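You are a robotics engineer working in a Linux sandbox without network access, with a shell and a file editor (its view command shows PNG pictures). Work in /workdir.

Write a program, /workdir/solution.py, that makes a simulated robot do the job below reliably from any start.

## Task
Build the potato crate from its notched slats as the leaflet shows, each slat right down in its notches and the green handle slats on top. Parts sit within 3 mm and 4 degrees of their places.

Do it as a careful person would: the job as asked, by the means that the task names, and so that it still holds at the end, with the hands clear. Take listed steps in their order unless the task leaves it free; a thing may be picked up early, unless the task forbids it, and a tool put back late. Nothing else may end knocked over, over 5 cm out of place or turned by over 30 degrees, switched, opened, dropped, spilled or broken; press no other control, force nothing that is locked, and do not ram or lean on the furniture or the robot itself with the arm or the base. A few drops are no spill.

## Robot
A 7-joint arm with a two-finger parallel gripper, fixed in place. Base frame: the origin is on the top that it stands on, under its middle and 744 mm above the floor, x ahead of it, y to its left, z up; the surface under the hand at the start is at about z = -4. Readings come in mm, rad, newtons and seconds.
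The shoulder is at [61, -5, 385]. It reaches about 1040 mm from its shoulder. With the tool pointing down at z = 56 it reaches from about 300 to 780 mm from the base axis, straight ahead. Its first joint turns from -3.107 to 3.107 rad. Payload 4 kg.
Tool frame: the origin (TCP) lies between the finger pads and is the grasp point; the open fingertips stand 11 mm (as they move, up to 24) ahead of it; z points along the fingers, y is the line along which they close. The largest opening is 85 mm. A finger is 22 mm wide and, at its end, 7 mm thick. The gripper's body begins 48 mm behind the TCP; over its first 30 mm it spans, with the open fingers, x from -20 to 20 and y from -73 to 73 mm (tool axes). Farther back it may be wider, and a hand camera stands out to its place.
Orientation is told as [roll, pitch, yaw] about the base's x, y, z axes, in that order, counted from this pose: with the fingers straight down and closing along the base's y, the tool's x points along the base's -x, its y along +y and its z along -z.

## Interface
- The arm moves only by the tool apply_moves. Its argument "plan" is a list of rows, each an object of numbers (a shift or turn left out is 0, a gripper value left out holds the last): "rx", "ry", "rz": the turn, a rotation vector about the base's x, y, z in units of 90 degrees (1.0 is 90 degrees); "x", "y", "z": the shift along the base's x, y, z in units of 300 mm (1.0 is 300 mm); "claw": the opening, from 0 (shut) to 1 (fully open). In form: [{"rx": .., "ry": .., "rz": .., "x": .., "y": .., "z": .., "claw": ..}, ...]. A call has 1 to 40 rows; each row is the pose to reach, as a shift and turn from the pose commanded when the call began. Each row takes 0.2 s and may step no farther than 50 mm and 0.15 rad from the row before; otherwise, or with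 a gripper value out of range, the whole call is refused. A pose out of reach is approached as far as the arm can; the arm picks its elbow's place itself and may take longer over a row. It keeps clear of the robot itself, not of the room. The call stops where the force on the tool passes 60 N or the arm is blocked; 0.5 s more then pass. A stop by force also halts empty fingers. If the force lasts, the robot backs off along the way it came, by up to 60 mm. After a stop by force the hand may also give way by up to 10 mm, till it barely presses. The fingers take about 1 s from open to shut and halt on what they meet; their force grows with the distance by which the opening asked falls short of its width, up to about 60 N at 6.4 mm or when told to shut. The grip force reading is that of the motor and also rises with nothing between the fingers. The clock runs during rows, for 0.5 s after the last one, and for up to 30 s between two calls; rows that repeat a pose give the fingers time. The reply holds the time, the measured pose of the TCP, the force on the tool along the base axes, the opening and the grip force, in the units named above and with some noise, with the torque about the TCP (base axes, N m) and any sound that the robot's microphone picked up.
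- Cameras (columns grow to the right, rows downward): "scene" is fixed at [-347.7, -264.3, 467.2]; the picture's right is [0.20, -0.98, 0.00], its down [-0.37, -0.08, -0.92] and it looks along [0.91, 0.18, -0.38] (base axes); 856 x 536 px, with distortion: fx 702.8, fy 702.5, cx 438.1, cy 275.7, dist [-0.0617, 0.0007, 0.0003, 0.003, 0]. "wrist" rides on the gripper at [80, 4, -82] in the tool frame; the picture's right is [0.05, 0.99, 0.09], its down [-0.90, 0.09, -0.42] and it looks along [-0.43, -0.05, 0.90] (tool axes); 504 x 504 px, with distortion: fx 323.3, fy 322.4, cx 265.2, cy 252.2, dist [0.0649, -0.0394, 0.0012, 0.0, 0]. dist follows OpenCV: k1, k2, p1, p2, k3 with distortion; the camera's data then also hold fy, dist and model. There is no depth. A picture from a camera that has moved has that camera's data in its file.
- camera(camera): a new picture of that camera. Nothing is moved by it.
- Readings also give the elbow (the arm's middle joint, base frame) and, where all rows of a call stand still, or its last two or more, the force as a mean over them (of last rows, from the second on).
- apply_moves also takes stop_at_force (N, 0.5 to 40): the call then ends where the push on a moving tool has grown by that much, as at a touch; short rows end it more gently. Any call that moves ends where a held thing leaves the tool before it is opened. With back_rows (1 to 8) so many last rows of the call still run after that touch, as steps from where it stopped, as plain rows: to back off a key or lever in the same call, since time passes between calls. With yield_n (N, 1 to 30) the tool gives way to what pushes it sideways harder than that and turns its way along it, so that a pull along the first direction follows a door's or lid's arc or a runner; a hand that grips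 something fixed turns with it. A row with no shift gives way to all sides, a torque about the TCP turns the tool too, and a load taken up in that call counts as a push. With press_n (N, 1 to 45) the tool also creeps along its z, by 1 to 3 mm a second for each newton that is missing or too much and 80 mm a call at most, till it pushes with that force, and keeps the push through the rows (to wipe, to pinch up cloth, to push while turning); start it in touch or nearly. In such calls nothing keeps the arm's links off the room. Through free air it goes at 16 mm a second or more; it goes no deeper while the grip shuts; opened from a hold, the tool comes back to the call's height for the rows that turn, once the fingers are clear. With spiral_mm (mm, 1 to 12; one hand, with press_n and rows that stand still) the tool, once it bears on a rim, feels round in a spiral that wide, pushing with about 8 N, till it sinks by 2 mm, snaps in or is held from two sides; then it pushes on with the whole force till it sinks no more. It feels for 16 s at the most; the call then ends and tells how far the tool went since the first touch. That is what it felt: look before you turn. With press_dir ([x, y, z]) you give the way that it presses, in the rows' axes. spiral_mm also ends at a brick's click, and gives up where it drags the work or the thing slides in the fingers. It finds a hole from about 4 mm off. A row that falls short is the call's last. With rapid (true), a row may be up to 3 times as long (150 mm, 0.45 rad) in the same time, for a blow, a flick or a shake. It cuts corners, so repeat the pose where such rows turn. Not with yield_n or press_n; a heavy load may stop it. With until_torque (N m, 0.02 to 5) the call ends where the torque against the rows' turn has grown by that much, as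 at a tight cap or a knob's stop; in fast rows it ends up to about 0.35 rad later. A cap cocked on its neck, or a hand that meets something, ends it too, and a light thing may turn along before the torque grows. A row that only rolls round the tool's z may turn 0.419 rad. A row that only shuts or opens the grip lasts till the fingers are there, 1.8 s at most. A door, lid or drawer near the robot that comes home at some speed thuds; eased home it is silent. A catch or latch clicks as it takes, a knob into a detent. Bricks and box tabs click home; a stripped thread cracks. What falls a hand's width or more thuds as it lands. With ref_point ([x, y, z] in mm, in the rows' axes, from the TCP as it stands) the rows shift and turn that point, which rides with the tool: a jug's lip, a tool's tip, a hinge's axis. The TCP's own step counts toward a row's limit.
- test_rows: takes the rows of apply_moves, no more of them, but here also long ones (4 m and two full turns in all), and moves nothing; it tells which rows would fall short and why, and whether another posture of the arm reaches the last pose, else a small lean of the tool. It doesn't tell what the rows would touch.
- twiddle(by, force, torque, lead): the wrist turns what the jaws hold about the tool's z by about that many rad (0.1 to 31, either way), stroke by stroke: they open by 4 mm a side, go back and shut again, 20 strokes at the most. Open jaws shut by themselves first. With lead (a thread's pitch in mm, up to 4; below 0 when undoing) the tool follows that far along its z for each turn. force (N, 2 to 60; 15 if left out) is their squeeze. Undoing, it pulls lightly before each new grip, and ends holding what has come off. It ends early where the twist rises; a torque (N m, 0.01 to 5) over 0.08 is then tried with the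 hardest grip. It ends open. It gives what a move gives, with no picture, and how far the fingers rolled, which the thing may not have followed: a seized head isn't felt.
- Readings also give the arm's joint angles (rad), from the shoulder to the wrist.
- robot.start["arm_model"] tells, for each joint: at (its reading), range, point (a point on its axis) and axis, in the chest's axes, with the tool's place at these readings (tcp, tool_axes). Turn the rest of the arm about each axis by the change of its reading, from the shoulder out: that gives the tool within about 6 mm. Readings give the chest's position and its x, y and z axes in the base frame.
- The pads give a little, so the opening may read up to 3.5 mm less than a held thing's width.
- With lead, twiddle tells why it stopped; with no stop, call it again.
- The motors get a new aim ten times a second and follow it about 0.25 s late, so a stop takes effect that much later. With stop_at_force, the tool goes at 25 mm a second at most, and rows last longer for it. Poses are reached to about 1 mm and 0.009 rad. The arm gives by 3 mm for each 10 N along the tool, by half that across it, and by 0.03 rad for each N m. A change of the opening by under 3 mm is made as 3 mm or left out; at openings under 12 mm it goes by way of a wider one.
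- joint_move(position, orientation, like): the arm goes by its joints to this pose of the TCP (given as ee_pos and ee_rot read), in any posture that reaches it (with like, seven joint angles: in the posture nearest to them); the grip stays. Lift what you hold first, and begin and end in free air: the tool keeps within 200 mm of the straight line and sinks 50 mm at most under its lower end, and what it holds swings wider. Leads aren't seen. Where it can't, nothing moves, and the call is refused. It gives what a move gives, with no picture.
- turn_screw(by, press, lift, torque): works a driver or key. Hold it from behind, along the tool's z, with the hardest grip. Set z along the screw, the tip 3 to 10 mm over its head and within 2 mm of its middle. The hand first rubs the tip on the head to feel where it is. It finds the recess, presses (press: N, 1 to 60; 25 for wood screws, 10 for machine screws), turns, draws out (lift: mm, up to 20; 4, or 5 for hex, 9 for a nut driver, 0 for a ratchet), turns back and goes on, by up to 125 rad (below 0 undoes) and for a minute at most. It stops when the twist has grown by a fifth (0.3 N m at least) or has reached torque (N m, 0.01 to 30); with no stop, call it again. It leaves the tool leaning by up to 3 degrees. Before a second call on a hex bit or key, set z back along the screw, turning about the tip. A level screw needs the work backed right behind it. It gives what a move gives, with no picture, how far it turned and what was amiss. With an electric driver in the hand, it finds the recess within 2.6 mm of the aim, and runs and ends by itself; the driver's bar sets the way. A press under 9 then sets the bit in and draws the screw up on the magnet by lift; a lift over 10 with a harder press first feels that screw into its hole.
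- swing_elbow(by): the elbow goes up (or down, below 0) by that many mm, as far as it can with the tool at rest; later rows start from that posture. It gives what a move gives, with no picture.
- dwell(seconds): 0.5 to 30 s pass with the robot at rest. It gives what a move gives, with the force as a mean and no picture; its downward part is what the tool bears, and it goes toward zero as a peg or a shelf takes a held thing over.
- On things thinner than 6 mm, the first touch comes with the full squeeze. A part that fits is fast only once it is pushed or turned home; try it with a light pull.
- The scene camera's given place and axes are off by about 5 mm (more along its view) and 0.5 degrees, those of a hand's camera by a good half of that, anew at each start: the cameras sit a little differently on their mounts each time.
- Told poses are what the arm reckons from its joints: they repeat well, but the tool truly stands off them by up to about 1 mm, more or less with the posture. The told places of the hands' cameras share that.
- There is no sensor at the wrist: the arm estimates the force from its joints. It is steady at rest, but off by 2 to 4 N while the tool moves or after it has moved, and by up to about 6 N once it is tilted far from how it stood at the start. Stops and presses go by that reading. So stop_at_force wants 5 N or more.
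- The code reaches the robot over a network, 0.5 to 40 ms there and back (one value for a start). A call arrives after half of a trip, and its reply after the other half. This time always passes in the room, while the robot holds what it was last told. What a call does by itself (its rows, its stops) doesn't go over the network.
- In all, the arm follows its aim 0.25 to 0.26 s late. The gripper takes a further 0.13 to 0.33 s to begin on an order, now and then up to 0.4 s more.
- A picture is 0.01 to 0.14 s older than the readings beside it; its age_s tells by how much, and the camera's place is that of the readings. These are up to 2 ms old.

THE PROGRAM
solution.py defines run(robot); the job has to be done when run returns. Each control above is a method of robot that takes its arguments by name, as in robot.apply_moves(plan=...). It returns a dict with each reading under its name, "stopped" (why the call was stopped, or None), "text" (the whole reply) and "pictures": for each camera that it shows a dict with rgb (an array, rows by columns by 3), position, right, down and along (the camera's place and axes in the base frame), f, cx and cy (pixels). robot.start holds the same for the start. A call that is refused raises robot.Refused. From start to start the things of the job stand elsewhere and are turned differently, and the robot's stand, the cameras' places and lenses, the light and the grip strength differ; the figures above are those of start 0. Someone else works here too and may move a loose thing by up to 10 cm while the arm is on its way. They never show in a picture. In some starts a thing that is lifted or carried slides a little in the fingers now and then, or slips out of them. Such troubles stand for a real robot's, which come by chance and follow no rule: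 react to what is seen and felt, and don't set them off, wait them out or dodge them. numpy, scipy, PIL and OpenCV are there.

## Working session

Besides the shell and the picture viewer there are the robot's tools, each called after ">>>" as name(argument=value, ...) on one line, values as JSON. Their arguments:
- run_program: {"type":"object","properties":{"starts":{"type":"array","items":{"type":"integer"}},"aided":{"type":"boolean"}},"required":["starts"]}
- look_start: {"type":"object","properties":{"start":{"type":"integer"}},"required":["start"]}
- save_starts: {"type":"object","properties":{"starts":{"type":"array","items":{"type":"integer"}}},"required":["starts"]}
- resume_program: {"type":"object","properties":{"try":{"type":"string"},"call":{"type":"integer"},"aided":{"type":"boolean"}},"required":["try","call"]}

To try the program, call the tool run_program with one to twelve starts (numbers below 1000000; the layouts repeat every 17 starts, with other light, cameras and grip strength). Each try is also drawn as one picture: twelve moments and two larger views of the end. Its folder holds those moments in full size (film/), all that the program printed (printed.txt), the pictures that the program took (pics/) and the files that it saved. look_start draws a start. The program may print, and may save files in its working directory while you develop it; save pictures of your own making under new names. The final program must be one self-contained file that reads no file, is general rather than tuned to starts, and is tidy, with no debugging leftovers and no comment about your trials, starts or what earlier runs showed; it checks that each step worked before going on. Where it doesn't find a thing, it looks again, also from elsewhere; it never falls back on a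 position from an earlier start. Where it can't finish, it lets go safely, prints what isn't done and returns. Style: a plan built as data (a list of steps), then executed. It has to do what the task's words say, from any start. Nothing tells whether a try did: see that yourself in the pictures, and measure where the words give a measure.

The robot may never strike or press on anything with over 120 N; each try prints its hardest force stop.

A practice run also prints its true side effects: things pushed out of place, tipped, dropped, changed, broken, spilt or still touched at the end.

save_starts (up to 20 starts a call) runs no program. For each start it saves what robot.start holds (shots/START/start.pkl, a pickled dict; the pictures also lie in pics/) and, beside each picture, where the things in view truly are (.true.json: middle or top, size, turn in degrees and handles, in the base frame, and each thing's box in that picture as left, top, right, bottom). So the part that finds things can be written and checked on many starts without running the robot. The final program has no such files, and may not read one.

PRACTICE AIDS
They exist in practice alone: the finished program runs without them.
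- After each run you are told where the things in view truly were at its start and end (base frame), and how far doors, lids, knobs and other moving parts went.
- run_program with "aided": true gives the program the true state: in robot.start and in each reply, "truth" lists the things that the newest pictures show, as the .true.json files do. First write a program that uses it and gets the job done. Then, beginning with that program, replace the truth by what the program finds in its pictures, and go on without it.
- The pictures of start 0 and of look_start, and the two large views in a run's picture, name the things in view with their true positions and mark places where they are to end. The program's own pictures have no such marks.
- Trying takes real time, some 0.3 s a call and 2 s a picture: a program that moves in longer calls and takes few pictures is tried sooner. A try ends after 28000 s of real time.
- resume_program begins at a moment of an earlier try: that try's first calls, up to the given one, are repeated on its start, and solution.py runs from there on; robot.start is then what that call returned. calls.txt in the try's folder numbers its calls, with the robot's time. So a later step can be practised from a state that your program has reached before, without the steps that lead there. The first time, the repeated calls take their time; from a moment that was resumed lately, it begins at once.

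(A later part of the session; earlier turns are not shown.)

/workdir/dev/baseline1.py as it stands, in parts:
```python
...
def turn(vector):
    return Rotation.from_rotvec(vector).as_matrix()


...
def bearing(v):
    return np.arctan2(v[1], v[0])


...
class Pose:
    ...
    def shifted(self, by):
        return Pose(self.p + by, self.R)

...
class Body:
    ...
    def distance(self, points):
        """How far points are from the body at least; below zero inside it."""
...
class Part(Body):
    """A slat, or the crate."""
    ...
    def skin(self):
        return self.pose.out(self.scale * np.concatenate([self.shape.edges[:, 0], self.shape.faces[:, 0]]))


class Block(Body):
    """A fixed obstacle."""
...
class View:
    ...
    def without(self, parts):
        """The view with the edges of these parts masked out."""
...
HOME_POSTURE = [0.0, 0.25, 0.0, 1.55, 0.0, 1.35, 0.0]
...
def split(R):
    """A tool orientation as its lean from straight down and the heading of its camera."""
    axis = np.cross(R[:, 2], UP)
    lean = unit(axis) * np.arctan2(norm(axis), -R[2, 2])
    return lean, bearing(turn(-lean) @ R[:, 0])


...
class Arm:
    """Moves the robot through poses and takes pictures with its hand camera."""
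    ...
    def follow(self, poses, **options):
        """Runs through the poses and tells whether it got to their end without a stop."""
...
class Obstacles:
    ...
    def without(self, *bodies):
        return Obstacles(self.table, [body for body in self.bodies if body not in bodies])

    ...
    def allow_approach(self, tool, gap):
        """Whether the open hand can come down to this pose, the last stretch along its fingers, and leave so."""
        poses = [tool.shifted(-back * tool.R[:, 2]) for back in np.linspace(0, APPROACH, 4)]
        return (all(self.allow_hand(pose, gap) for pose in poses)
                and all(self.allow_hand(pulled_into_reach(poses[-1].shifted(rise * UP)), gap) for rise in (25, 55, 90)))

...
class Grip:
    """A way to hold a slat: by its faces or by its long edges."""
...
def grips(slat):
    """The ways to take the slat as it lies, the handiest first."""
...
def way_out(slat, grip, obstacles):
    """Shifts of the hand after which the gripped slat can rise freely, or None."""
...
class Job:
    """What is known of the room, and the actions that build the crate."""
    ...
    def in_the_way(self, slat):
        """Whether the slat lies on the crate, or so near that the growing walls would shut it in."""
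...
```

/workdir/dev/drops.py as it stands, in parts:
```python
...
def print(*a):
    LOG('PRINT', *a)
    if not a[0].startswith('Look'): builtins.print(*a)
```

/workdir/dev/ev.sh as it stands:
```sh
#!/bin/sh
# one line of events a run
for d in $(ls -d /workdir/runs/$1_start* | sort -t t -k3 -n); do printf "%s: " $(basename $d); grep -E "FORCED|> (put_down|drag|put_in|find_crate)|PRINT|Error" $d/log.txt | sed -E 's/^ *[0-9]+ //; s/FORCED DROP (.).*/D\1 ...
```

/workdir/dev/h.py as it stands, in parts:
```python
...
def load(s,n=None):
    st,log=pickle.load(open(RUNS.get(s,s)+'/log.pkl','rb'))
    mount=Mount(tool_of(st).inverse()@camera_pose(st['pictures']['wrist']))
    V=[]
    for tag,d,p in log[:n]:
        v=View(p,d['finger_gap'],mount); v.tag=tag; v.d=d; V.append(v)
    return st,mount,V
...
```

View /workdir/runs/017_start102/film.png

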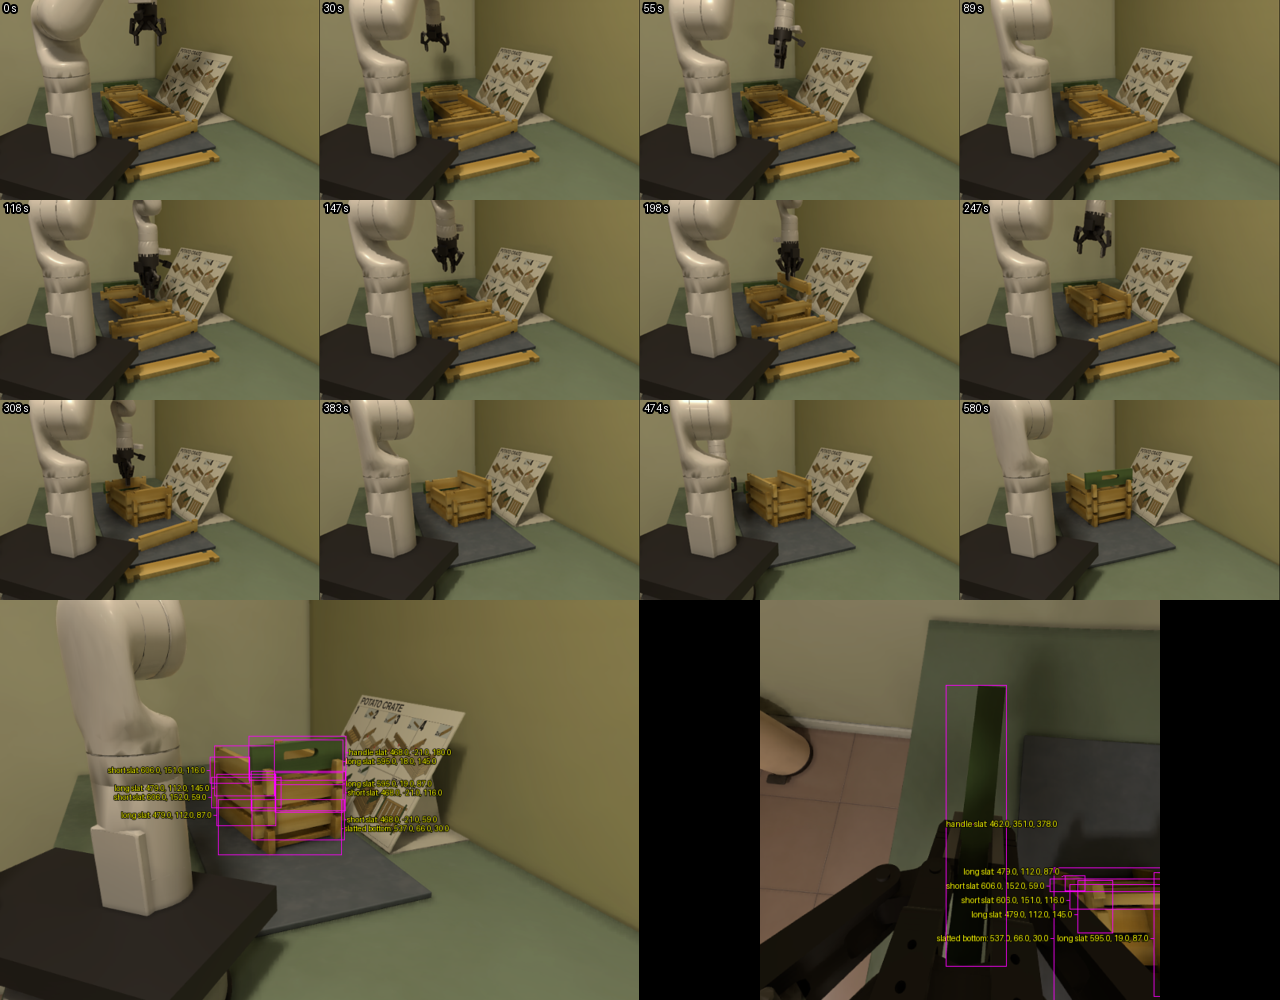

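```bash
cd /workdir && cat > solution.py <<'E'
import numpy as np
def run(robot):
    d = robot.dwell(seconds=.5)
    print(d['ee_pos'], d['ee_rot'], d['joint angles'], d['elbow'])
    p, r = d['ee_pos'], d['ee_rot']
    for pos, rot, like in [([480,0,400],[0,0,np.pi],[0,.25,0,1.55,0,1.35,0]), (p, r, [-.6,.25,0,1.55,0,1.35,0]), (p, r, [.6,.25,0,1.55,0,1.35,0]), ([480,0,400],[0,0,np.pi],None), ([480,0,400],[0,0,np.pi],[0,.25,0,1.55,0,1.35,0])]:
        try:
            k = dict(like=like) if like else {}
            d = robot.joint_move(position=pos, orientation=rot, **k)
            print('ok', pos, like, d['joint angles'], d['elbow'], d['finger_gap'])
        except robot.Refused as e: print('refused', pos, like, e)
    for by in (100, 100):
        try:
            d = robot.swing_elbow(by=by); print('swing', d['joint angles'], d['elbow'], d['time_s'], d['text'][:300])
        except robot.Refused as e: print('refused', e)
    print(robot.start.get('arm_model'))
E
```

```text
(no output)
```

>>> resume_program(try="017_start102", call=336)

```text
start 102: the program ran to its end; ended at 588 s after 8 calls; force stops 0; side effects: crate slat51 is still touched; picture: runs/018_start102/film.png
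truly, at the start (base frame, mm): slatted bottom middle [535.0, 64.0, 30.0], turned -129.0 degrees; short slat middle [783.0, 271.0, 30.0], turned -48.0 degrees; short slat middle [751.0, 242.0, 30.0], turned -48.0 degrees; long slat middle [206.0, -194.0, 3.0], turned 131.0 degrees; long slat middle [324.0, -135.0, 30.0], turned 146.0 degrees; short slat middle [700.0, 242.0, 30.0], turned 127.0 degrees; short slat middle [686.0, 184.0, 30.0], turned -48.0 degrees; long slat middle [370.0, -59.0, 30.0], turned -48.0 degrees; long slat middle [402.0, -30.0, 30.0], turned -48.0 degrees; handle slat middle [816.0, 300.0, 36.0], turned -48.0 degrees; handle slat middle [463.0, 171.0, 36.0], turned -138.0 degrees; leaflet middle [708.0, -127.0, 128.0], turned -138.0 degrees; crate parts board middle [536.0, 90.0, 1.0], turned -138.0 degrees
truly, at the end (base frame, mm): slatted bottom middle [537.0, 66.0, 30.0], turned -129.0 degrees; short slat middle [606.0, 151.0, 116.0], turned -39.0 degrees; short slat middle [468.0, -21.0, 116.0], turned -39.0 degrees; long slat middle [479.0, 112.0, 145.0], turned -129.0 degrees; long slat middle [595.0, 18.0, 145.0], turned -129.0 degrees; short slat middle [606.0, 152.0, 59.0], turned 141.0 degrees; short slat middle [468.0, -21.0, 59.0], turned -39.0 degrees; long slat middle [479.0, 112.0, 87.0], turned 51.0 degrees; long slat middle [595.0, 19.0, 87.0], turned 51.0 degrees; handle slat middle [468.0, -21.0, 180.0], turned -39.0 degrees; handle slat middle [457.0, 1.0, 392.0], turned 0.0 degrees; leaflet middle [708.0, -127.0, 128.0], turned -138.0 degrees; crate parts board middle [536.0, 90.0, 1.0], turned -138.0 degrees
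[471.7, 357.6, 399.0] [0.002, 0.749, -2.412] [1.401, 0.208, 0.831, 2.004, 2.402, -0.316, -2.424] [82.8, 89.0, 796.1]
refused [480, 0, 400] [0, 0.25, 0, 1.55, 0, 1.35, 0] it found no way there; nothing moved
refused [471.7, 357.6, 399.0] [-0.6, 0.25, 0, 1.55, 0, 1.35, 0] it found no way there; nothing moved
refused [471.7, 357.6, 399.0] [0.6, 0.25, 0, 1.55, 0, 1.35, 0] it found no way there; nothing moved
ok [480, 0, 400] None [0.873, 0.574, 1.449, 1.573, 2.574, -1.504, -2.548] [219.1, 171.9, 734.9] 14.3
refused [480, 0, 400] [0, 0.25, 0, 1.55, 0, 1.35, 0] it found no way there; nothing moved
swing [0.592, 0.337, 0.824, 1.567, 2.892, -1.349, -2.883] [182.9, 73.7, 780.0] 587.0 time_s: 587.0
ee_pos: [480.1, -0.1, 400.1]
ee_rot: [0.002, -0.001, 3.14]
ft_force: [-1.2, -1.2, -2.4]
moment: [0.24, -0.06, 0.08]
finger_gap: 14.3
gripper_force: 84.9
joint angles: [0.592, 0.337, 0.824, 1.567, 2.892, -1.349, -2.883]
elbow: [182.9, 73.7, 780.0]
out of reach, approached as far as the 
swing [0.396, 0.297, 0.538, 1.56, 2.988, -1.328, -2.985] [179.1, 43.0, 785.9] 588.3 time_s: 588.3
ee_pos: [480.1, -0.2, 400.0]
ee_rot: [0.002, -0.001, 3.138]
ft_force: [-0.9, -0.5, -2.4]
moment: [0.18, -0.09, 0.09]
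finger_gap: 14.3
gripper_force: 84.8
joint angles: [0.396, 0.297, 0.538, 1.56, 2.988, -1.328, -2.985]
elbow: [179.1, 43.0, 785.9]
out of reach, approached as far as the 
{'at': [-0.53058, 0.70825, -0.9896, 1.51041, 0.61017, 1.25245, 2.59862], 'range': [[-3.05433, 3.05433], [-2.19911, 2.19911], [-3.05433, 3.05433], [0.03491, 2.53073], [-3.05433, 3.05433], [-2.04204, 2.04204], [-3.05433, 3.05433]], 'point': [[60.0, 0.0, -128.3], [57.3, -4.6, 0.0], [172.1, -79.4, 159.8], [288.4, -143.6, 323.1], [456.6, -36.6, 261.8], [542.8, 15.4, 228.9], [543.2, 15.6, 61.4]], 'axis': [[0.0, 0.0, 1.0], [0.506, 0.8625, 0.0], [-0.5611, 0.3292, -0.7595], [-0.2697, 0.7947, 0.5438], [-0.815, -0.4891, 0.3106], [-0.5149, 0.8572, -0.0012], [-0.0027, -0.0003, 1.0]], 'slides': [False, False, False, False, False, False, False], 'tcp': [543.6, 15.6, -80.6], 'tool_axes': [[-1.0, 0.0021, -0.0027], [0.0021, 1.0, 0.0003], [0.0027, 0.0003, -1.0]]}
```

```bash
cd /workdir && cat > solution.py <<'E'
import numpy as np
from scipy.spatial.transform import Rotation
def run(robot):
    m = robot.start['arm_model']
    d = robot.dwell(seconds=.5)
    def fk(q):
        p, R = np.array(m['tcp']), np.array(m['tool_axes']).T
        for at, pt, ax, a in reversed(list(zip(m['at'], m['point'], m['axis'], q))):
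            T = Rotation.from_rotvec(np.array(ax) * (a - at)).as_matrix()
            p, R = pt + T @ (p - pt), T @ R
        return p + d['chest position'], Rotation.from_matrix(R @ np.diag([-1., 1, -1])).as_euler('xyz')
    q = np.array(d['joint angles'])
    print(d['ee_pos'], d['ee_rot'], q, fk(q))
    def jm(q):
        p, r = fk(q)
        try:
            d = robot.joint_move(position=p.tolist(), orientation=r.tolist(), like=list(map(float, q)))
            print('ok', p.round(), r.round(2), np.round(q, 2), d['joint angles'], d['finger_gap'], d['time_s'])
        except robot.Refused as e: print('refused', p.round(), r.round(2), np.round(q, 2), e)
    home = np.array([0,.25,0,1.55,0,1.35,0])
    for s in (.25, .5, .75, 1): jm(q + s * (home - q))
    jm(q)
    for s in (.5, 0): jm(q + s * (home - q))
    for s in (.5, 1): jm(q + s * (home - q))
    for s in (.75, .5, .25, 0): jm(q + s * (home - q))
    robot.apply_moves(plan=[{'claw': 1}])
    jm(home)
E
```

```text
(no output)
```

>>> resume_program(try="017_start102", call=336)

```text
start 102: the program ran to its end; ended at 592 s after 16 calls; force stops 0; side effects: none; picture: runs/019_start102/film.png
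truly, at the start (base frame, mm): slatted bottom middle [535.0, 64.0, 30.0], turned -129.0 degrees; short slat middle [783.0, 271.0, 30.0], turned -48.0 degrees; short slat middle [751.0, 242.0, 30.0], turned -48.0 degrees; long slat middle [206.0, -194.0, 3.0], turned 131.0 degrees; long slat middle [324.0, -135.0, 30.0], turned 146.0 degrees; short slat middle [700.0, 242.0, 30.0], turned 127.0 degrees; short slat middle [686.0, 184.0, 30.0], turned -48.0 degrees; long slat middle [370.0, -59.0, 30.0], turned -48.0 degrees; long slat middle [402.0, -30.0, 30.0], turned -48.0 degrees; handle slat middle [816.0, 300.0, 36.0], turned -48.0 degrees; handle slat middle [463.0, 171.0, 36.0], turned -138.0 degrees; leaflet middle [708.0, -127.0, 128.0], turned -138.0 degrees; crate parts board middle [536.0, 90.0, 1.0], turned -138.0 degrees
truly, at the end (base frame, mm): slatted bottom middle [537.0, 66.0, 30.0], turned -129.0 degrees; short slat middle [606.0, 151.0, 116.0], turned -39.0 degrees; short slat middle [468.0, -21.0, 116.0], turned -39.0 degrees; long slat middle [479.0, 112.0, 145.0], turned -129.0 degrees; long slat middle [595.0, 18.0, 145.0], turned -129.0 degrees; short slat middle [606.0, 152.0, 59.0], turned 141.0 degrees; short slat middle [468.0, -21.0, 59.0], turned -39.0 degrees; long slat middle [479.0, 112.0, 87.0], turned 51.0 degrees; long slat middle [595.0, 19.0, 87.0], turned 51.0 degrees; handle slat middle [468.0, -21.0, 180.0], turned -39.0 degrees; handle slat middle [427.0, 367.0, 3.0], turned 61.0 degrees; crate parts board middle [536.0, 90.0, 1.0], turned -138.0 degrees; leaflet middle [708.0, -127.0, 128.0], turned -138.0 degrees
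[471.7, 357.6, 399.0] [0.002, 0.749, -2.412] [ 1.401  0.208  0.831  2.004  2.402 -0.316 -2.424] (array([471.543405  , 356.56966845, 398.83042531]), array([ 1.69853717e-03,  7.48229353e-01, -2.41261763e+00]))
refused [636. 258. 509.] [ 0.34  1.09 -2.49] [ 1.05  0.22  0.62  1.89  1.8   0.1  -1.82] it found no way there; nothing moved
refused [675.  52. 521.] [ 0.56  0.98 -2.81] [ 0.7   0.23  0.42  1.78  1.2   0.52 -1.21] it found no way there; nothing moved
refused [581. -60. 446.] [0.43 0.5  3.09] [ 0.35  0.24  0.21  1.66  0.6   0.93 -0.61] it found no way there; nothing moved
refused [468.   1. 412.] [ 0.   -0.01 -3.14] [0.   0.25 0.   1.55 0.   1.35 0.  ] it found no way there; nothing moved
refused [472. 357. 399.] [ 0.    0.75 -2.41] [ 1.4   0.21  0.83  2.    2.4  -0.32 -2.42] it found no way there; nothing moved
refused [675.  52. 521.] [ 0.56  0.98 -2.81] [ 0.7   0.23  0.42  1.78  1.2   0.52 -1.21] it found no way there; nothing moved
refused [472. 357. 399.] [ 0.    0.75 -2.41] [ 1.4   0.21  0.83  2.    2.4  -0.32 -2.42] it found no way there; nothing moved
refused [675.  52. 521.] [ 0.56  0.98 -2.81] [ 0.7   0.23  0.42  1.78  1.2   0.52 -1.21] it found no way there; nothing moved
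refused [468.   1. 412.] [ 0.   -0.01 -3.14] [0.   0.25 0.   1.55 0.   1.35 0.  ] it found no way there; nothing moved
refused [581. -60. 446.] [0.43 0.5  3.09] [ 0.35  0.24  0.21  1.66  0.6   0.93 -0.61] it found no way there; nothing moved
refused [675.  52. 521.] [ 0.56  0.98 -2.81] [ 0.7   0.23  0.42  1.78  1.2   0.52 -1.21] it found no way there; nothing moved
refused [636. 258. 509.] [ 0.34  1.09 -2.49] [ 1.05  0.22  0.62  1.89  1.8   0.1  -1.82] it found no way there; nothing moved
refused [472. 357. 399.] [ 0.    0.75 -2.41] [ 1.4   0.21  0.83  2.    2.4  -0.32 -2.42] it found no way there; nothing moved
ok [468.   1. 412.] [ 0.   -0.01 -3.14] [0.   0.25 0.   1.55 0.   1.35 0.  ] [0.038, 0.246, 0.049, 1.555, -0.01, 1.344, 0.007] 85.2 592.0
```

```bash
cd /workdir && cat dev/p[1-4]_*.py > solution.py && cat >> solution.py <<'E'
def run(robot):
    np.set_printoptions(suppress=True, precision=2)
    m = robot.start['arm_model']
    class R: pass
    arm = Arm.__new__(Arm); arm.robot = robot; arm.readings = robot.dwell(seconds=.5)
    def fk(q):
        pose = Pose(np.array(m['tcp']), np.array(m['tool_axes']).T)
        for at, pt, ax, a in reversed(list(zip(m['at'], m['point'], m['axis'], q))):
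            pose = Pose(np.array(pt), turn(np.multiply(ax, a - at))) @ pose.shifted(-np.array(pt))
        return pose.shifted(arm.readings['chest position'])
    def jgo(goal):
        q = np.array(arm.readings['joint angles'])
        ok = arm.follow([fk(x) for x in np.linspace(q, goal, int(np.abs(goal - q).sum() / 0.08) + 2)[1:]])
        print(ok, np.round(goal, 2), arm.readings['joint angles'], arm.pose.p, arm.readings['time_s'], arm.gap)
    home = np.array(HOME_POSTURE)
    q0 = np.array(arm.readings['joint angles'])
    jgo(home); jgo(home)
    for flipped in ([0.873, 0.574, 1.449, 1.573, 2.574, -1.504, -2.548], [0.396, 0.297, 0.538, 1.56, 2.988, -1.328, -2.985], [0.396, 0.297, 0.538, 1.56, -2.7, -1.328, -2.]):
        q = np.array(arm.readings['joint angles']); q[5] = -.9; jgo(q)
        q = np.array(arm.readings['joint angles']); q[4:] = flipped[4:]; jgo(q)
        print('back')
        jgo(home); jgo(home)
E
```

```text
(no output)
```

>>> resume_program(try="017_start102", call=336)

```text
start 102: the program ran to its end; ended at 697 s after 30 calls; force stops 0; side effects: crate slat51 is still touched; picture: runs/020_start102/film.png
truly, at the start (base frame, mm): slatted bottom middle [535.0, 64.0, 30.0], turned -129.0 degrees; short slat middle [783.0, 271.0, 30.0], turned -48.0 degrees; short slat middle [751.0, 242.0, 30.0], turned -48.0 degrees; long slat middle [206.0, -194.0, 3.0], turned 131.0 degrees; long slat middle [324.0, -135.0, 30.0], turned 146.0 degrees; short slat middle [700.0, 242.0, 30.0], turned 127.0 degrees; short slat middle [686.0, 184.0, 30.0], turned -48.0 degrees; long slat middle [370.0, -59.0, 30.0], turned -48.0 degrees; long slat middle [402.0, -30.0, 30.0], turned -48.0 degrees; handle slat middle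 [816.0, 300.0, 36.0], turned -48.0 degrees; handle slat middle [463.0, 171.0, 36.0], turned -138.0 degrees; leaflet middle [708.0, -127.0, 128.0], turned -138.0 degrees; crate parts board middle [536.0, 90.0, 1.0], turned -138.0 degrees
truly, at the end (base frame, mm): slatted bottom middle [537.0, 66.0, 30.0], turned -129.0 degrees; short slat middle [606.0, 151.0, 116.0], turned -39.0 degrees; short slat middle [468.0, -21.0, 116.0], turned -39.0 degrees; long slat middle [479.0, 112.0, 145.0], turned -129.0 degrees; long slat middle [595.0, 18.0, 145.0], turned -129.0 degrees; short slat middle [606.0, 152.0, 59.0], turned 141.0 degrees; short slat middle [468.0, -21.0, 59.0], turned -39.0 degrees; long slat middle [479.0, 112.0, 87.0], turned 51.0 degrees; long slat middle [595.0, 19.0, 87.0], turned 51.0 degrees; handle slat middle [468.0, -21.0, 180.0], turned -39.0 degrees; handle slat middle [734.0, -129.0, 819.0], turned -73.0 degrees
True [0.   0.25 0.   1.55 0.   1.35 0.  ] [0.927, 0.581, 1.538, 1.58, 2.567, -1.548, -2.524] [467.4   1.5 411.5] 607.1 14.3
False [0.   0.25 0.   1.55 0.   1.35 0.  ] [0.691, 0.557, 1.21, 1.573, 1.365, -0.384, -1.513] [794.1 -80.2 586.4] 621.9 14.3
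False [ 0.69  0.56  1.21  1.57  1.36 -0.9  -1.51] [0.63, 0.482, 1.051, 1.585, 1.415, -0.77, -1.48] [773.6  67.9 565.8] 623.9 14.3
True [ 0.63  0.48  1.05  1.58  2.57 -1.5  -2.55] [0.712, 0.567, 1.248, 1.585, 2.48, -1.583, -2.449] [471.4  39.1 374.1] 632.5 14.3
back
False [0.   0.25 0.   1.55 0.   1.35 0.  ] [0.646, 0.541, 1.14, 1.583, 1.356, -0.382, -1.524] [794.8 -79.8 571.9] 647.4 14.3
False [0.   0.25 0.   1.55 0.   1.35 0.  ] [0.668, 0.569, 1.204, 1.592, 1.318, -0.438, -1.546] [794.7 -79.3 570.7] 650.5 14.3
True [ 0.67  0.57  1.2   1.59  1.32 -0.9  -1.55] [0.606, 0.501, 1.051, 1.597, 1.358, -0.796, -1.506] [777.5  59.7 559.7] 652.2 14.3
True [ 0.61  0.5   1.05  1.6   2.99 -1.33 -2.98] [0.756, 0.782, 1.566, 1.602, 2.635, -1.464, -2.604] [ 456.4 -107.   369.2] 663.0 14.3
back
False [0.   0.25 0.   1.55 0.   1.35 0.  ] [0.497, 0.579, 1.031, 1.607, 1.527, -0.501, -1.571] [783.9 -98.3 484. ] 677.5 15.2
False [0.   0.25 0.   1.55 0.   1.35 0.  ] [0.496, 0.567, 1.028, 1.602, 1.478, -0.499, -1.553] [788.1 -97.2 499.2] 681.5 15.2
True [ 0.5   0.57  1.03  1.6   1.48 -0.9  -1.55] [0.449, 0.522, 0.899, 1.606, 1.52, -0.789, -1.538] [769.4  25.8 486.9] 683.4 14.9
False [ 0.45  0.52  0.9   1.61 -2.7  -1.33 -2.  ] [0.347, 0.487, 0.71, 1.651, -0.436, -1.234, -1.787] [ 691.  -176.   839.7] 691.7 14.3
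back
False [0.   0.25 0.   1.55 0.   1.35 0.  ] [0.36, 0.518, 0.71, 1.642, -0.414, -1.218, -1.642] [ 712.9 -157.7  823.2] 694.2 14.9
False [0.   0.25 0.   1.55 0.   1.35 0.  ] [0.374, 0.522, 0.717, 1.644, -0.407, -1.196, -1.503] [ 720.3 -150.7  816.2] 696.8 14.9
```

```bash
cd /workdir && python - <<'E'
s=open('solution.py').read()
i=s.index("    jgo(home); jgo(home)\n")
s=s[:i]+'''    def setq(**k):
        q = np.array(arm.readings['joint angles'])
        for a, b in k.items(): q[int(a[1]) - 1] = b
        jgo(q)
        if 'short' in arm.readings['text'] or 'reach' in arm.readings['text']: print(arm.readings['text'].split('elbow')[1][:300])
    setq(q6=.7); setq(q5=0, q7=0); jgo(home)
    for a, b in ((2.6, -2.5), (-2.9, 2.)):
        setq(q6=-.7); setq(q5=a, q7=b); setq(q6=-1.35)
        print('back')
        setq(q6=.7); setq(q5=0, q7=0); jgo(home)
'''
open('solution.py','w').write(s)
E
```

```text
(no output)
```

>>> resume_program(try="017_start102", call=336)

```text
start 102: the program ran to its end; ended at 692 s after 29 calls; force stops 0; side effects: crate slat51 is still touched; picture: runs/021_start102/film.png
truly, at the start (base frame, mm): slatted bottom middle [535.0, 64.0, 30.0], turned -129.0 degrees; short slat middle [783.0, 271.0, 30.0], turned -48.0 degrees; short slat middle [751.0, 242.0, 30.0], turned -48.0 degrees; long slat middle [206.0, -194.0, 3.0], turned 131.0 degrees; long slat middle [324.0, -135.0, 30.0], turned 146.0 degrees; short slat middle [700.0, 242.0, 30.0], turned 127.0 degrees; short slat middle [686.0, 184.0, 30.0], turned -48.0 degrees; long slat middle [370.0, -59.0, 30.0], turned -48.0 degrees; long slat middle [402.0, -30.0, 30.0], turned -48.0 degrees; handle slat middle [816.0, 300.0, 36.0], turned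 -48.0 degrees; handle slat middle [463.0, 171.0, 36.0], turned -138.0 degrees; leaflet middle [708.0, -127.0, 128.0], turned -138.0 degrees; crate parts board middle [536.0, 90.0, 1.0], turned -138.0 degrees
truly, at the end (base frame, mm): slatted bottom middle [537.0, 66.0, 30.0], turned -129.0 degrees; short slat middle [606.0, 151.0, 116.0], turned -39.0 degrees; short slat middle [468.0, -21.0, 116.0], turned -39.0 degrees; long slat middle [479.0, 112.0, 145.0], turned -129.0 degrees; long slat middle [595.0, 18.0, 145.0], turned -129.0 degrees; short slat middle [606.0, 152.0, 59.0], turned 141.0 degrees; short slat middle [468.0, -21.0, 59.0], turned -39.0 degrees; long slat middle [479.0, 112.0, 87.0], turned 51.0 degrees; long slat middle [595.0, 19.0, 87.0], turned 51.0 degrees; handle slat middle [468.0, -21.0, 180.0], turned -39.0 degrees; handle slat middle [446.0, 2.0, 398.0], turned 0.0 degrees; crate parts board middle [536.0, 90.0, 1.0], turned -138.0 degrees; leaflet middle [708.0, -127.0, 128.0], turned -138.0 degrees
False [ 1.4   0.21  0.83  2.    2.4   0.7  -2.42] [1.368, 0.201, 0.791, 2.005, 2.494, -0.063, -2.51] [529.8 343.4 444.1] 582.1 14.3
: [85.1, 84.9, 795.9]
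out of reach, approached as far as the arm can: row 4 (row 4: the arm would meet the robot's body; short by 21.0 mm and 0.07 rad)
joints allow a turn about the tool's z of: [0.0, -6.109]
chest position: [-0.1, -0.2, 384.9]
chest axes: [[1.0, 0.0, 0.0], [0.0, 1.0, 0.0], [0.0, 0.
True [ 1.37  0.2   0.79  2.    0.   -0.06  0.  ] [1.157, 0.176, 0.536, 1.995, 2.367, 0.08, -2.339] [550.8 347.5 475.5] 597.2 14.3
True [0.   0.25 0.   1.55 0.   1.35 0.  ] [0.923, 0.625, 1.597, 1.578, 2.52, -1.588, -2.466] [467.4   1.2 412.3] 621.2 14.3
True [ 0.92  0.62  1.6   1.58  2.52 -0.7  -2.47] [0.915, 0.728, 1.726, 1.574, 2.321, -0.798, -2.332] [ 655.3 -148.9  524.1] 624.1 14.3
True [ 0.92  0.73  1.73  1.57  2.6  -0.8  -2.5 ] [0.899, 0.806, 1.82, 1.574, 2.44, -0.862, -2.384] [ 612.4 -191.   527.6] 625.8 14.3
True [ 0.9   0.81  1.82  1.57  2.44 -1.35 -2.38] [0.922, 0.745, 1.749, 1.581, 2.522, -1.288, -2.447] [ 528.8 -104.9  437.3] 627.8 14.3
back
False [ 0.92  0.74  1.75  1.58  2.52  0.7  -2.45] [0.899, 0.815, 1.848, 1.555, 2.356, -0.764, -2.328] [ 640.4 -196.   568.3] 630.7 14.3
True [ 0.9   0.82  1.85  1.56  0.   -0.76  0.  ] [-0.159, 0.255, -0.222, 1.522, 2.967, 0.897, -1.735] [708.9 -35.3 922.7] 644.1 14.3
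False [0.   0.25 0.   1.55 0.   1.35 0.  ] [-0.112, 0.232, -0.162, 1.581, 2.133, 1.051, -1.29] [ 653.1 -214.3  814.1] 649.0 13.9
False [-0.11  0.23 -0.16  1.58  2.13 -0.7  -1.29] [-0.827, 0.702, -1.578, 1.522, 0.707, 0.634, 0.581] [659.6 173.5 555.1] 654.1 13.9
True [-0.83  0.7  -1.58  1.52 -2.9   0.63  2.  ] [-0.625, 1.164, -2.162, 1.525, -0.175, -0.637, 0.021] [701.4 102.7 902.7] 668.2 13.9
True [-0.62  1.16 -2.16  1.52 -0.18 -1.35  0.02] [-0.654, 1.127, -2.112, 1.525, -0.209, -1.339, -0.044] [736.8 -99.8 834. ] 670.6 13.9
back
True [-0.65  1.13 -2.11  1.52 -0.21  0.7  -0.04] [-0.677, 1.1, -2.075, 1.524, -0.295, 0.719, 0.014] [392.9 296.9 794.9] 677.7 13.9
True [-0.68  1.1  -2.08  1.52  0.    0.72  0.  ] [-0.714, 1.04, -2.005, 1.522, -0.159, 0.731, 0.124] [422.6 309.5 745.1] 679.0 13.9
True [0.   0.25 0.   1.55 0.   1.35 0.  ] [-0.663, 0.391, -0.962, 1.529, 0.323, 1.396, -0.325] [467.3   1.4 411.8] 691.8 13.9
```

```bash
cd /workdir && python - <<'E'
import re,glob,numpy as np
np.set_printoptions(suppress=True,precision=1,linewidth=200)
for d in sorted(glob.glob('runs/01[023]_*')):
    L=open(d+'/log.txt').read()
    Q=np.array([[float(x) for x in m.split()] for m in re.findall(r' q \[([^\]]*)\]',L)])
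    print(d[5:],L.count('joint '),'min',Q.min(0),'max',Q.max(0),'q3 p90',np.percentile(abs(Q[:,2]),90))
E
dev/ev.sh 012; dev/ev.sh 013
```

```text
010_start2 2 min [-1.  -0.  -1.   0.6 -0.4  0.  -2.7] max [0.9 1.4 0.9 2.3 1.2 1.7 1.1] q3 p90 0.8
010_start3 2 min [-1.1 -0.1 -1.3  0.5 -0.7 -0.2 -1.4] max [0.7 1.4 0.5 2.4 0.8 1.7 2.6] q3 p90 0.7
010_start4 2 min [-0.7 -0.1 -0.7  0.5 -0.4 -0.1 -1.6] max [0.9 1.4 0.5 2.5 1.  1.8 2.4] q3 p90 0.5
010_start5 2 min [-0.6 -0.1 -0.5  0.5 -1.  -0.  -2.5] max [0.7 1.4 1.5 2.4 0.4 1.9 1.5] q3 p90 0.5
010_start6 5 min [-0.6 -0.  -1.   0.5 -0.7  0.  -1.8] max [1.1 1.4 0.9 2.3 0.6 1.8 2.6] q3 p90 0.5
010_start7 2 min [-0.7 -0.3 -1.3  0.4 -0.3 -0.  -1.5] max [0.8 1.4 0.5 2.3 0.6 1.9 2.4] q3 p90 0.4
012_start10 3 min [-0.5 -0.5 -0.5  0.4 -0.6  0.  -2.4] max [1.  1.4 1.4 2.3 0.6 1.9 1. ] q3 p90 0.4
012_start11 2 min [-0.7  0.  -1.   0.5 -0.2  0.1 -2. ] max [1.1 1.5 0.2 2.3 0.9 1.7 2.1] q3 p90 0.7
012_start12 2 min [-1.  -0.4 -0.4  0.4 -0.5 -0.2 -2.5] max [0.6 1.4 0.7 2.4 0.5 1.8 1.1] q3 p90 0.3
012_start13 3 min [-0.7 -0.2 -1.1  0.4 -0.4 -0.1 -1.4] max [1.6 1.6 0.4 2.4 1.8 1.9 2.5] q3 p90 0.4099999999999995
012_start14 4 min [-0.7 -0.2 -0.7  0.5 -0.8 -0.1 -2.3] max [1.5 1.4 1.2 2.4 0.6 1.8 1.6] q3 p90 0.7
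012_start15 3 min [-0.9 -0.1 -0.8  0.4 -0.7 -0.  -1.4] max [0.6 1.4 0.4 2.3 0.5 1.8 2.5] q3 p90 0.4
012_start16 2 min [-0.8  0.  -0.7  0.5 -0.5  0.1 -2.4] max [1.1 1.4 0.7 2.3 0.8 1.7 1.5] q3 p90 0.6
012_start17 2 min [-1.  -0.3 -1.1  0.5 -0.7 -1.7 -1.5] max [1.1 1.7 0.7 2.3 0.7 1.9 2.4] q3 p90 0.4
012_start8 2 min [-1.  -0.1 -0.8  0.5 -0.4  0.  -1.9] max [0.6 1.4 0.4 2.3 0.8 1.7 2.5] q3 p90 0.6
012_start9 4 min [-1.   0.  -1.3  0.5 -1.1 -0.9 -1.3] max [1.3 1.8 0.8 2.4 0.9 1.7 2.6] q3 p90 0.6700000000000017
013_start18 6 min [-2.3 -0.2 -1.1  0.5 -0.8 -0.1 -1.6] max [1.4 1.9 1.3 2.4 0.6 1.7 2.4] q3 p90 0.5
013_start19 45 min [-1.4 -1.1 -2.2  0.5 -1.4 -1.6 -2.6] max [2.6 2.  2.3 2.5 0.7 2.  1.6] q3 p90 0.9
013_start20 15 min [-1.5 -0.3 -1.8  0.5 -2.3 -1.4 -3.1] max [2.  1.8 1.1 2.4 2.  2.  2.9] q3 p90 0.6
013_start21 7 min [-1.3 -0.3 -1.8  0.4 -0.6 -0.1 -2.5] max [1.5 1.9 1.  2.5 1.  1.8 1.6] q3 p90 0.4
013_start22 15 min [-2.4 -0.3 -1.5  0.5 -2.7 -1.4 -2.3] max [1.5 2.  2.2 2.5 0.7 1.9 2.6] q3 p90 0.6
013_start34 12 min [-1.  -0.2 -0.8  0.5 -2.3 -1.7 -1.8] max [1.9 1.7 0.9 2.4 1.2 2.  2.4] q3 p90 0.5
012_start8: 10xi The crate is built. 

012_start9: 7xi s 4xi s aside86 i The crate is built. 

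012_start10: 10xi The crate is built. 

012_start11: 10xi The crate is built. 

012_start12: 10xi The crate is built. 

012_start13: 6xi s aside95 5xi The crate is built. 

012_start14: i [a part (short) is not where it was] 3xi [a part (short) is not where it was] 6xi The crate is built. 

012_start15: 10xi s i The crate is built. 

012_start16: 10xi The crate is built. 

012_start17: aside24 7xi aside131 3xi The crate is built. 

013_start18: i Ds s 2xi Ds s aside85 2xi Dl s 2xi Dl s 6xi The crate is built. 

013_start19: aside25 3xi Dl s i Dl s DRAG aside125 3xi Ds s aside91 3xi Dl s 4xaside125 Dl s 4xaside125 Dl s 2xaside125 Dl s aside125 Dl s 2xaside125 Dl s 5xaside125 Dl s 2xaside125 Dl s 15x[the hand was held up on its way] Stopped: too many attempts have failed. Not done: long slat of layer 4, long slat of layer 4, handle slat of layer 5, handle slat of layer 5. 

013_start20: i Ds s 2xi Ds s 2xi Dl s aside16 i Dl s aside122 Dl s i Dl s 5xi aside122 Dl s aside122 [a part (long) is not where it was] aside122 Dl s aside122 [a part (long) is not where it was] i Dl s aside122 i Stopped: it found no way there; nothing moved. Not done: long slat of layer 4, handle slat of layer 5, handle slat of layer 5. 

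013_start21: 4xi s 3xi s aside21 aside90 Ds s 3xi Dl s 3xi The crate is built. 

013_start22: aside21 2xi Ds s 6xi Dl s i Dl s i aside136 Dl s aside136 i Dl s aside136 Dl s aside136 3xi Dh s 2xDRAG aside99 Dh s [the slat has moved] aside99 Dh s aside99 aside27 Dh s aside99 Dh s aside99 aside27 Stopped: it found no way there; nothing moved. Not done: handle slat of layer 5. 

013_start34: aside24 2xi [a part (handle) is not where it was] i s 5xi aside130 [a part (long) is not where it was] aside130 [a part (long) is not where it was] aside130 Dl s aside130 Dl s aside130 2xi aside94 Dh s aside94 aside24 Dh s aside94 i The crate is built. 
```

```bash
cd /workdir && sed -n 590,720p runs/013_start19/log.txt | grep -v "#[0-9]* apply" | cut -c1-330 | head -50
```

```text
   64     #309 picture v88
   64   refit long [-0.2  1.7 -0.2] (long[ 779.8 -158.    31. ] yaw-124.2 up[-0.    0.01  1.  ], <n155 e0.66 x0.60 c0.00>)
   64 FORCED DROP long 13 20
   64 PRINT Looking again: the slat slipped out of the fingers.
   64 > free_hand
   64     #318 joint 0 [479.9, -1.1, 400.0] F [-1.  3. -0.] gap 0.0 q [-0.   0.3  0.   1.6  0.   1.3  0. ] t 572.7  
   64 > search [599.8  37.9 236.1]
   64     #321 picture v89
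   64     #323 picture v90
   64     #325 picture v91
   64     #327 picture v92
   64 > review [v89, v90, v91, v92]
   64   refit crate [-0.8  0.1 -0.3] (crate[515.6  23.6   9.6] yaw-32.6 up[ 0. -0.  1.], <n2053 e0.63 x0.61 c0.00>)
   64   refit handle [-1.6 -1.4 -0.5] (handle[ 481.9 -245.4   25.6] yaw146.6 up[-0.01 -0.    1.  ], <n270 e0.83 x0.63 c0.00>)
   64 < review []
   64 > review [v89, v90, v91, v92]
   65   refit crate [-0.8  0.1 -0.3] (crate[515.6  23.6   9.6] yaw-32.6 up[ 0. -0.  1.], <n2053 e0.63 x0.61 c0.00>)
   65 < review []
   65   MISPLACED 189.4
   65 > count_seated
   65 < count_seated 6
   65 < search ([], 6, [crate[516.3  23.5   9.9] yaw-32.4 up[ 0. -0.  1.], handle[235.3 242.9  36.3] yaw56.2 up[-0. -0.  1.], handle[ 481.9 -245.4   25.6] yaw146.6 up[-0.01 -0.    1.  ], long[ 630.  -345.7  126. ] yaw-70.0 up[-1. -0. -0.], long[562.6 107.6  96.2] yaw-127.8 up[ 0.72  0.69 -0.05]])
  107 > examine long[ 630.  -345.7  126. ] yaw-70.0 up[-1. -0. -0.]
  107     #329 picture v93
  107     #331 picture v94
  107     #333 picture v95
  107 > review [v93, v94, v95] long[ 630.  -345.7  126. ] yaw-70.0 up[-1. -0. -0.]
  107   refit handle [ 0.3 -1.3 -0.2] (handle[235.5 241.5  36.1] yaw55.9 up[-0. -0.  1.], <n152 e0.58 x0.59 c0.00>)
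  107   refit long [-0.6 -0.4 -0.6] (long[ 629.4 -346.1  125.4] yaw-11.9 up[-1. -0.  0.], <n247 e0.83 x0.72 c0.00>)
  107 < review []
  107 < examine [v93, v94, v95]
  107 > pick Move(slat=long[ 629.4 -346.1  125.4] yaw-11.9 up[-1. -0.  0.], grip=faces1 lean0.00 pitch-0.75 tcp[20.  0. 12.] open30 cost3.4, way_out=[array([ 0.,  0., 20.])], goal=P[ 332.5 -144.1  125.6]) [v93, v94, v95]
  107     #336 picture v96
  107   refit long [ 0.3  0.7 -0.1] (long[ 629.6 -345.5  125.3] yaw45.4 up[-1.   -0.    0.01], <n300 e0.86 x0.76 c0.01>)
  107 > put_down P[ 332.5 -144.1  125.6] [array([ 0.,  0., 20.])]
  107 > measure_load
  107     #341 picture v97
  107 < measure_load (array([ 20.29,  -0.15, -11.98]), array([ 0. , -0.4, -0.1]), 'nominal', array([ 20.  ,   0.  , -12.15]), <n51 e0.78 x0.81 c0.00>, crate[515.8  23.3   9.8] yaw-32.4 up[ 0. -0.  1.])
  107 > lower P[ 332.5 -144.1  125.6]
  107 < lower True
  107 > release
  107 < release long[ 332.  -144.3  127.3] yaw14.1 up[-1. -0. -0.]
  140 > examine long[ 332.  -144.3  127.3] yaw14.1 up[-1. -0. -0.]
  140     #349 picture v98
  141     #351 picture v99
  141     #353 picture v100
  141 > review [v98, v99, v100] long[ 332.  -144.3  127.3] yaw14.1 up[-1. -0. -0.]
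  141   refit handle [ 0.9 -0.7 -0.6] (handle[ 482.8 -246.1   25. ] yaw146.4 up[-0.01 -0.    1.  ], <n131 e0.71 x0.41 c0.00>)
  141   refit long [ 0.4 -0.8 -1.6] (long[ 332.4 -145.1  125.6] yaw30.2 up[-1. -0. -0.], <n318 e0.85 x0.73 c0.00>)
  141 < review []
```

```bash
cd /workdir && cat dev/t8.py | head -60; cat >> dev/h.py <<'E'
def job_at(d,k):
    st,log=pickle.load(open('/workdir/runs/'+d+'/log.pkl','rb'))
    class Rb: start=st
    j=Job(Rb); s=log[k][0]
    P=[Part(k_,Pose(a,b),c,e) for k_,a,b,c,e in s['parts']]
    j.crate,j.loose=P[0],P[1:]; j.board=Block(Pose(*s['board'][:2]),s['board'][2])
    j.arm.mount.correction=Pose(*s['corr']); j.arm.mount.grey=s['grey']
    return j
Part.__repr__ = lambda s: f"{s.kind}{s.pose.p.round(1)} yaw{np.degrees(bearing(s.pose.R[:, 0])):.1f} up{s.pose.R[2].round(2)}"
Grip.__repr__ = lambda g: 'faces%d lean%.2f pitch%.2f tcp%s open%.0f cost%.1f' % (g.by_faces, g.lean, g.pitch, g.tcp.round(0), g.opening, g.cost)
Pose.__repr__ = lambda s: f"P{s.p.round(1)}"
E
cat > /tmp/a.py <<'E'
exec(open('/workdir/dev/h.py').read())
j=job_at('013_start19',93); s=j.loose[-1]; print(s, j.in_the_way(s))
ob=j.obstacles
G=grips(s); print(len(G))
t=time.time()
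ok=[g for g in G if ob.allow_approach(s.pose@g.reaching,g.opening)]
print(len(ok),time.time()-t, ok[:5])
ok2=[g for g in ok[:60] if way_out(s,g,ob.without(s))]; print(len(ok2), ok2[:5])
print([(type(b).__name__, b.distance(s.skin()).min().round(1)) for b in ob.without(s).bodies], s.skin()[:,2].min(), ob.table)
E
OMP_NUM_THREADS=1 python /tmp/a.py
```

```text
exec(open('/workdir/dev/h.py').read())
import json
def world(s):
    T=[]
    for f in glob.glob(f'/workdir/shots/{s}/pics/*.true.json'):
        j=json.load(open(f)); j=j if isinstance(j,list) else j.get('things',j)
        for t in j:
            if not any(t['centre']==u['centre'] for u in T): T.append(t)
    P=true_parts(T); crate=P[0]
    if crate.pose.R[:,1]@crate.pose.p<0: crate.pose=crate.pose.turned(np.pi*UP)
    b=[t for t in T if 'board' in t['name']]
    if b:
        R=turn(UP*np.radians(b[0]['yaw'])); R=R if R[:,0]@crate.pose.R[:,0]>0 else turn(np.pi*UP)@R
        board=Block(Pose(np.array(b[0]['centre'])*FLAT+UP*(crate.pose.p[2]-5.75),R),np.array(b[0]['size'][:2]+[11.5])/2)
    else: board=Block(crate.pose@Pose(np.array([0,-29,-5.75]),np.eye(3)),np.array([400,155,5.75]))
    return crate,P[1:],board
def show(m): 
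    if m is None: return 'NONE'
    g=m.grip; return 'faces%d lean%.2f pitch%.2f tcp%s open%.0f cost%.1f out%d tw %.1f>%.1f'%(g.by_faces,g.lean,g.pitch,g.tcp.round(0),g.opening,g.cost,len(m.way_out),twist(m.slat.pose@g.reaching),twist(m.goal@g.holding))
if __name__=='__main__':
  for s in map(int,sys.argv[1:]):
    crate,loose,board=world(s); t0=time.time()
    for step in PLAN:
        O=Obstacles(board.pose.p[2]-5.75,loose+[crate]+fixtures(board))
        for slat in sorted([p for p in loose if p.kind==step[0]],key=lambda p:norm(p.pose.p-crate.pose.p)):
            t=time.time(); m=plan_move(slat,[crate.pose@seat_pose(*step,crate.scale)],O,lambda g:g.square)
            if m is None or m.grip.cost>2.5 or len(m.way_out)>1: print(s,step,crate.pose.into(slat.pose.p).round(0),show(m),'%.1fs'%(time.time()-t))
            if m: break
            for st in ('on edge','on end','flat'):
                t=time.time(); m2=plan_move(slat,spare_places(slat,board,O,st),O); print('      ',st,show(m2),'%.1fs'%(time.time()-t))
                if m2: break
        loose.remove(slat); crate.steps+=(step,)
    print(s,'total %.1f'%(time.time()-t0))
long[562.6 107.6  96.2] yaw-127.8 up[ 0.72  0.69 -0.05] True
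10640
455 4.047751188278198 [faces0 lean0.00 pitch-0.75 tcp[-25.   0.  20.] open59 cost4.4, faces0 lean0.00 pitch-0.50 tcp[-50.   0.  21.] open59 cost4.8, faces0 lean0.00 pitch1.00 tcp[42.  0. 18.] open59 cost5.1, faces0 lean0.13 pitch0.75 tcp[42.  0. 22.] open59 cost5.2, faces0 lean-0.13 pitch-0.75 tcp[-25.   0.  22.] open59 cost5.2]
0 []
[('Part', np.float64(-0.1)), ('Part', np.float64(320.4)), ('Part', np.float64(274.9)), ('Part', np.float64(365.1)), ('Block', np.float64(12.0)), ('Block', np.float64(366.1)), ('Block', np.float64(-22.6)), ('Block', np.float64(132.8)), ('Block', np.float64(610.5)), ('Block', np.float64(589.3))] -1.5676461097227588 -1.7234492262541643
```

```bash
cd /workdir && cat dev/t11.py; OMP_NUM_THREADS=1 python dev/t11.py 2>&1 | tail -32 | cut -c1-220
```

```text
exec(open('/workdir/dev/h.py').read())
ims=[]
for d in sys.argv[1:]:
    st,log=pickle.load(open('/workdir/runs/'+d+'/log.pkl','rb'))
    ks=[k for k,(s,r,p) in enumerate(log) if s['load'] and r['finger_gap']>30]
    V=loadrun(d,ks)
    for k,v in V.items():
        h=v.held[0]; f=find_in_hand(h,v.tool,v)
        g=replace(f); fit([g],[(10,10,.7,.01,.01,.3)],[v],radii=(3,2,1.5,1,1,.7))
        near=lambda T:min(T or [{'centre':[0,0,0]}],key=lambda t:norm(np.array(t['centre'])-h.pose.p))
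        t=near(v.d['truth']); after=near(log[k+1][1]['truth'])
        tilt=lambda s:np.degrees(np.arcsin(s.pose.R[2,1])).round(1)
        print(d,k,h.kind,'tilt',tilt(f),tilt(g),Evidence(g,[v],tolerance=.5),'true',t['tilt'],h.pose.into(np.array(t['centre'])).round(1),'est',h.pose.into(g.pose.p).round(1),'after z',after['centre'][2])
        if after['centre'][2]<60: ims.append(cv2.resize(draw(v,[f],1.3),(600,600)))
grid(ims[:3],3)
Traceback (most recent call last):
  File "/workdir/dev/t11.py", line 15, in <module>
    grid(ims[:3],3)
    ~~~~^^^^^^^^^^^
  File "<string>", line 34, in grid
ValueError: need at least one array to concatenate
```

```bash
cd /workdir && OMP_NUM_THREADS=1 python dev/t11.py 012_start9 012_start13 012_start17 013_start18 013_start19 013_start20 013_start21 013_start22 013_start34 2>&1 | cut -c1-220
```

```text
012_start9 75 handle tilt -0.1 -0.1 <n55 e0.86 x0.71 c0.00 s43> true 90 [-0.5 -0.3  0.3] est [-0.1 -0.1 -0.4] after z 87.0
012_start13 49 short tilt 0.1 0.1 <n57 e0.73 x0.67 c0.00 s43> true 90 [-1.4 -0.8 -0.4] est [-1.2 -0.9 -0.4] after z 96.0
012_start17 56 long tilt 0.4 0.1 <n61 e0.61 x0.22 c0.00 s21> true 90 [-0.7  0.4  1.1] est [-0.  -0.9  0.1] after z 131.0
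013_start18 42 short tilt 0.6 0.6 <n59 e0.70 x0.55 c0.00 s35> true 90 [ 0.6 -0.   0.2] est [-0.1 -1.  -0. ] after z 86.0
013_start19 53 long tilt -0.1 -0.1 <n62 e0.82 x0.63 c0.00 s44> true 90 [-0.7  3.3 -0.6] est [-0.8  1.3 -0.1] after z 126.0
013_start19 74 short tilt 0.4 0.4 <n59 e0.71 x0.53 c0.00 s35> true 90 [-1.8  0.9 -0.2] est [-1.  -0.1 -0.1] after z 92.0
013_start19 102 long tilt 0.8 1.1 <n47 e0.79 x0.80 c0.00 s36> true 90 [0.5 0.1 0.6] est [-0.3 -1.   0.3] after z 126.0
013_start19 107 long tilt 0.7 0.8 <n47 e0.81 x0.80 c0.00 s38> true 90 [ 0.1  0.6 -0.1] est [-0.5 -0.3  0.1] after z 126.0
013_start19 120 long tilt 0.1 0.3 <n47 e0.74 x0.67 c0.00 s32> true 90 [0.8 0.4 0. ] est [ 0.4 -0.5  0.3] after z 126.0
013_start19 125 long tilt 0.1 0.2 <n40 e0.76 x0.56 c0.00 s27> true 90 [-0.2 -0.1  0.6] est [-0.2 -0.3  0.3] after z 126.0
013_start19 130 long tilt 0.0 0.1 <n40 e0.73 x0.49 c0.00 s25> true 90 [-1.  -0.9  0.6] est [-0.7 -0.5  0.3] after z 126.0
013_start19 173 long tilt 0.2 0.5 <n47 e0.79 x0.74 c0.00 s35> true 90 [-1.3 -0.1  0.3] est [-1.1 -0.6  0.6] after z 126.0
013_start19 188 long tilt 0.2 0.3 <n37 e0.79 x0.67 c0.00 s29> true 90 [0.1 0.1 0.4] est [ 0.  -0.1  0.2] after z 126.0
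013_start19 201 long tilt -0.3 -0.3 <n80 e0.78 x0.60 c0.00 s53> true 90 [ 0.3  2.  -0.1] est [ 0.3  0.2 -0. ] after z 126.0
013_start20 109 long tilt 2.7 6.0 <n47 e0.80 x0.58 c0.00 s32> true 90 [ 1.8 -4.8  0. ] est [ 1.5 -5.6  0.8] after z 79.0
013_start20 129 long tilt -0.2 -0.1 <n62 e0.86 x0.70 c0.00 s48> true 90 [ 2.7 -0.7  0.5] est [ 2.5 -0.5 -0.7] after z 150.0
013_start20 130 long tilt 0.3 0.3 <n62 e0.87 x0.73 c0.00 s49> true 90 [0.3 0.2 0.9] est [ 0.1  0.1 -0. ] after z 121.0
013_start20 150 long tilt 1.8 2.5 <n31 e0.70 x0.33 c0.00 s17> true 90 [ 1.9 -2.4 -0.3] est [32.1 -1.3  0.4] after z 121.0
013_start22 85 long tilt 0.7 1.0 <n44 e0.57 x0.29 c0.00 s15> true 90 [-1.6 -0.3  0.3] est [-0.6 -0.7  0.1] after z 137.0
013_start22 106 long tilt -1.1 -0.7 <n44 e0.75 x0.55 c0.00 s29> true 90 [ 1.2 -1.3 -0.3] est [ 0.6 -1.4  0.2] after z 137.0
013_start22 167 handle tilt -0.1 -0.1 <n77 e0.81 x0.80 c0.00 s61> true 89 [-0.1  0.9  0.8] est [ 0.6  0.6 -0.3] after z 100.0
013_start22 188 handle tilt -0.2 -0.2 <n77 e0.84 x0.79 c0.00 s63> true 90 [-0.5  1.1  1. ] est [ 0.1  0.9 -0.3] after z 100.0
013_start34 67 long tilt 0.9 0.9 <n58 e0.88 x0.74 c0.00 s47> true 90 [0.4 0.2 0.9] est [ 0.4  0.2 -0.5] after z 3.0
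013_start34 79 long tilt 3.2 7.7 <n49 e0.78 x0.64 c0.00 s34> true 90 [ 3.  -7.4  0.5] est [ 3.1 -7.7  0.4] after z 14.0
013_start34 107 long tilt 0.5 0.5 <n59 e0.88 x0.78 c0.00 s49> true 89 [1.3 0.2 0.4] est [ 0.9 -0.2 -0.4] after z 131.0
013_start34 135 handle tilt -0.1 -0.1 <n76 e0.87 x0.88 c0.00 s68> true 90 [-0.2 -1.  -0.4] est [ 0.  -0.4 -0.7] after z 95.0
013_start34 148 handle tilt 0.0 0.0 <n73 e0.87 x0.89 c0.00 s65> true 90 [-0.2  0.1  0.5] est [ 0.2 -0.3  0.6] after z 95.0
```

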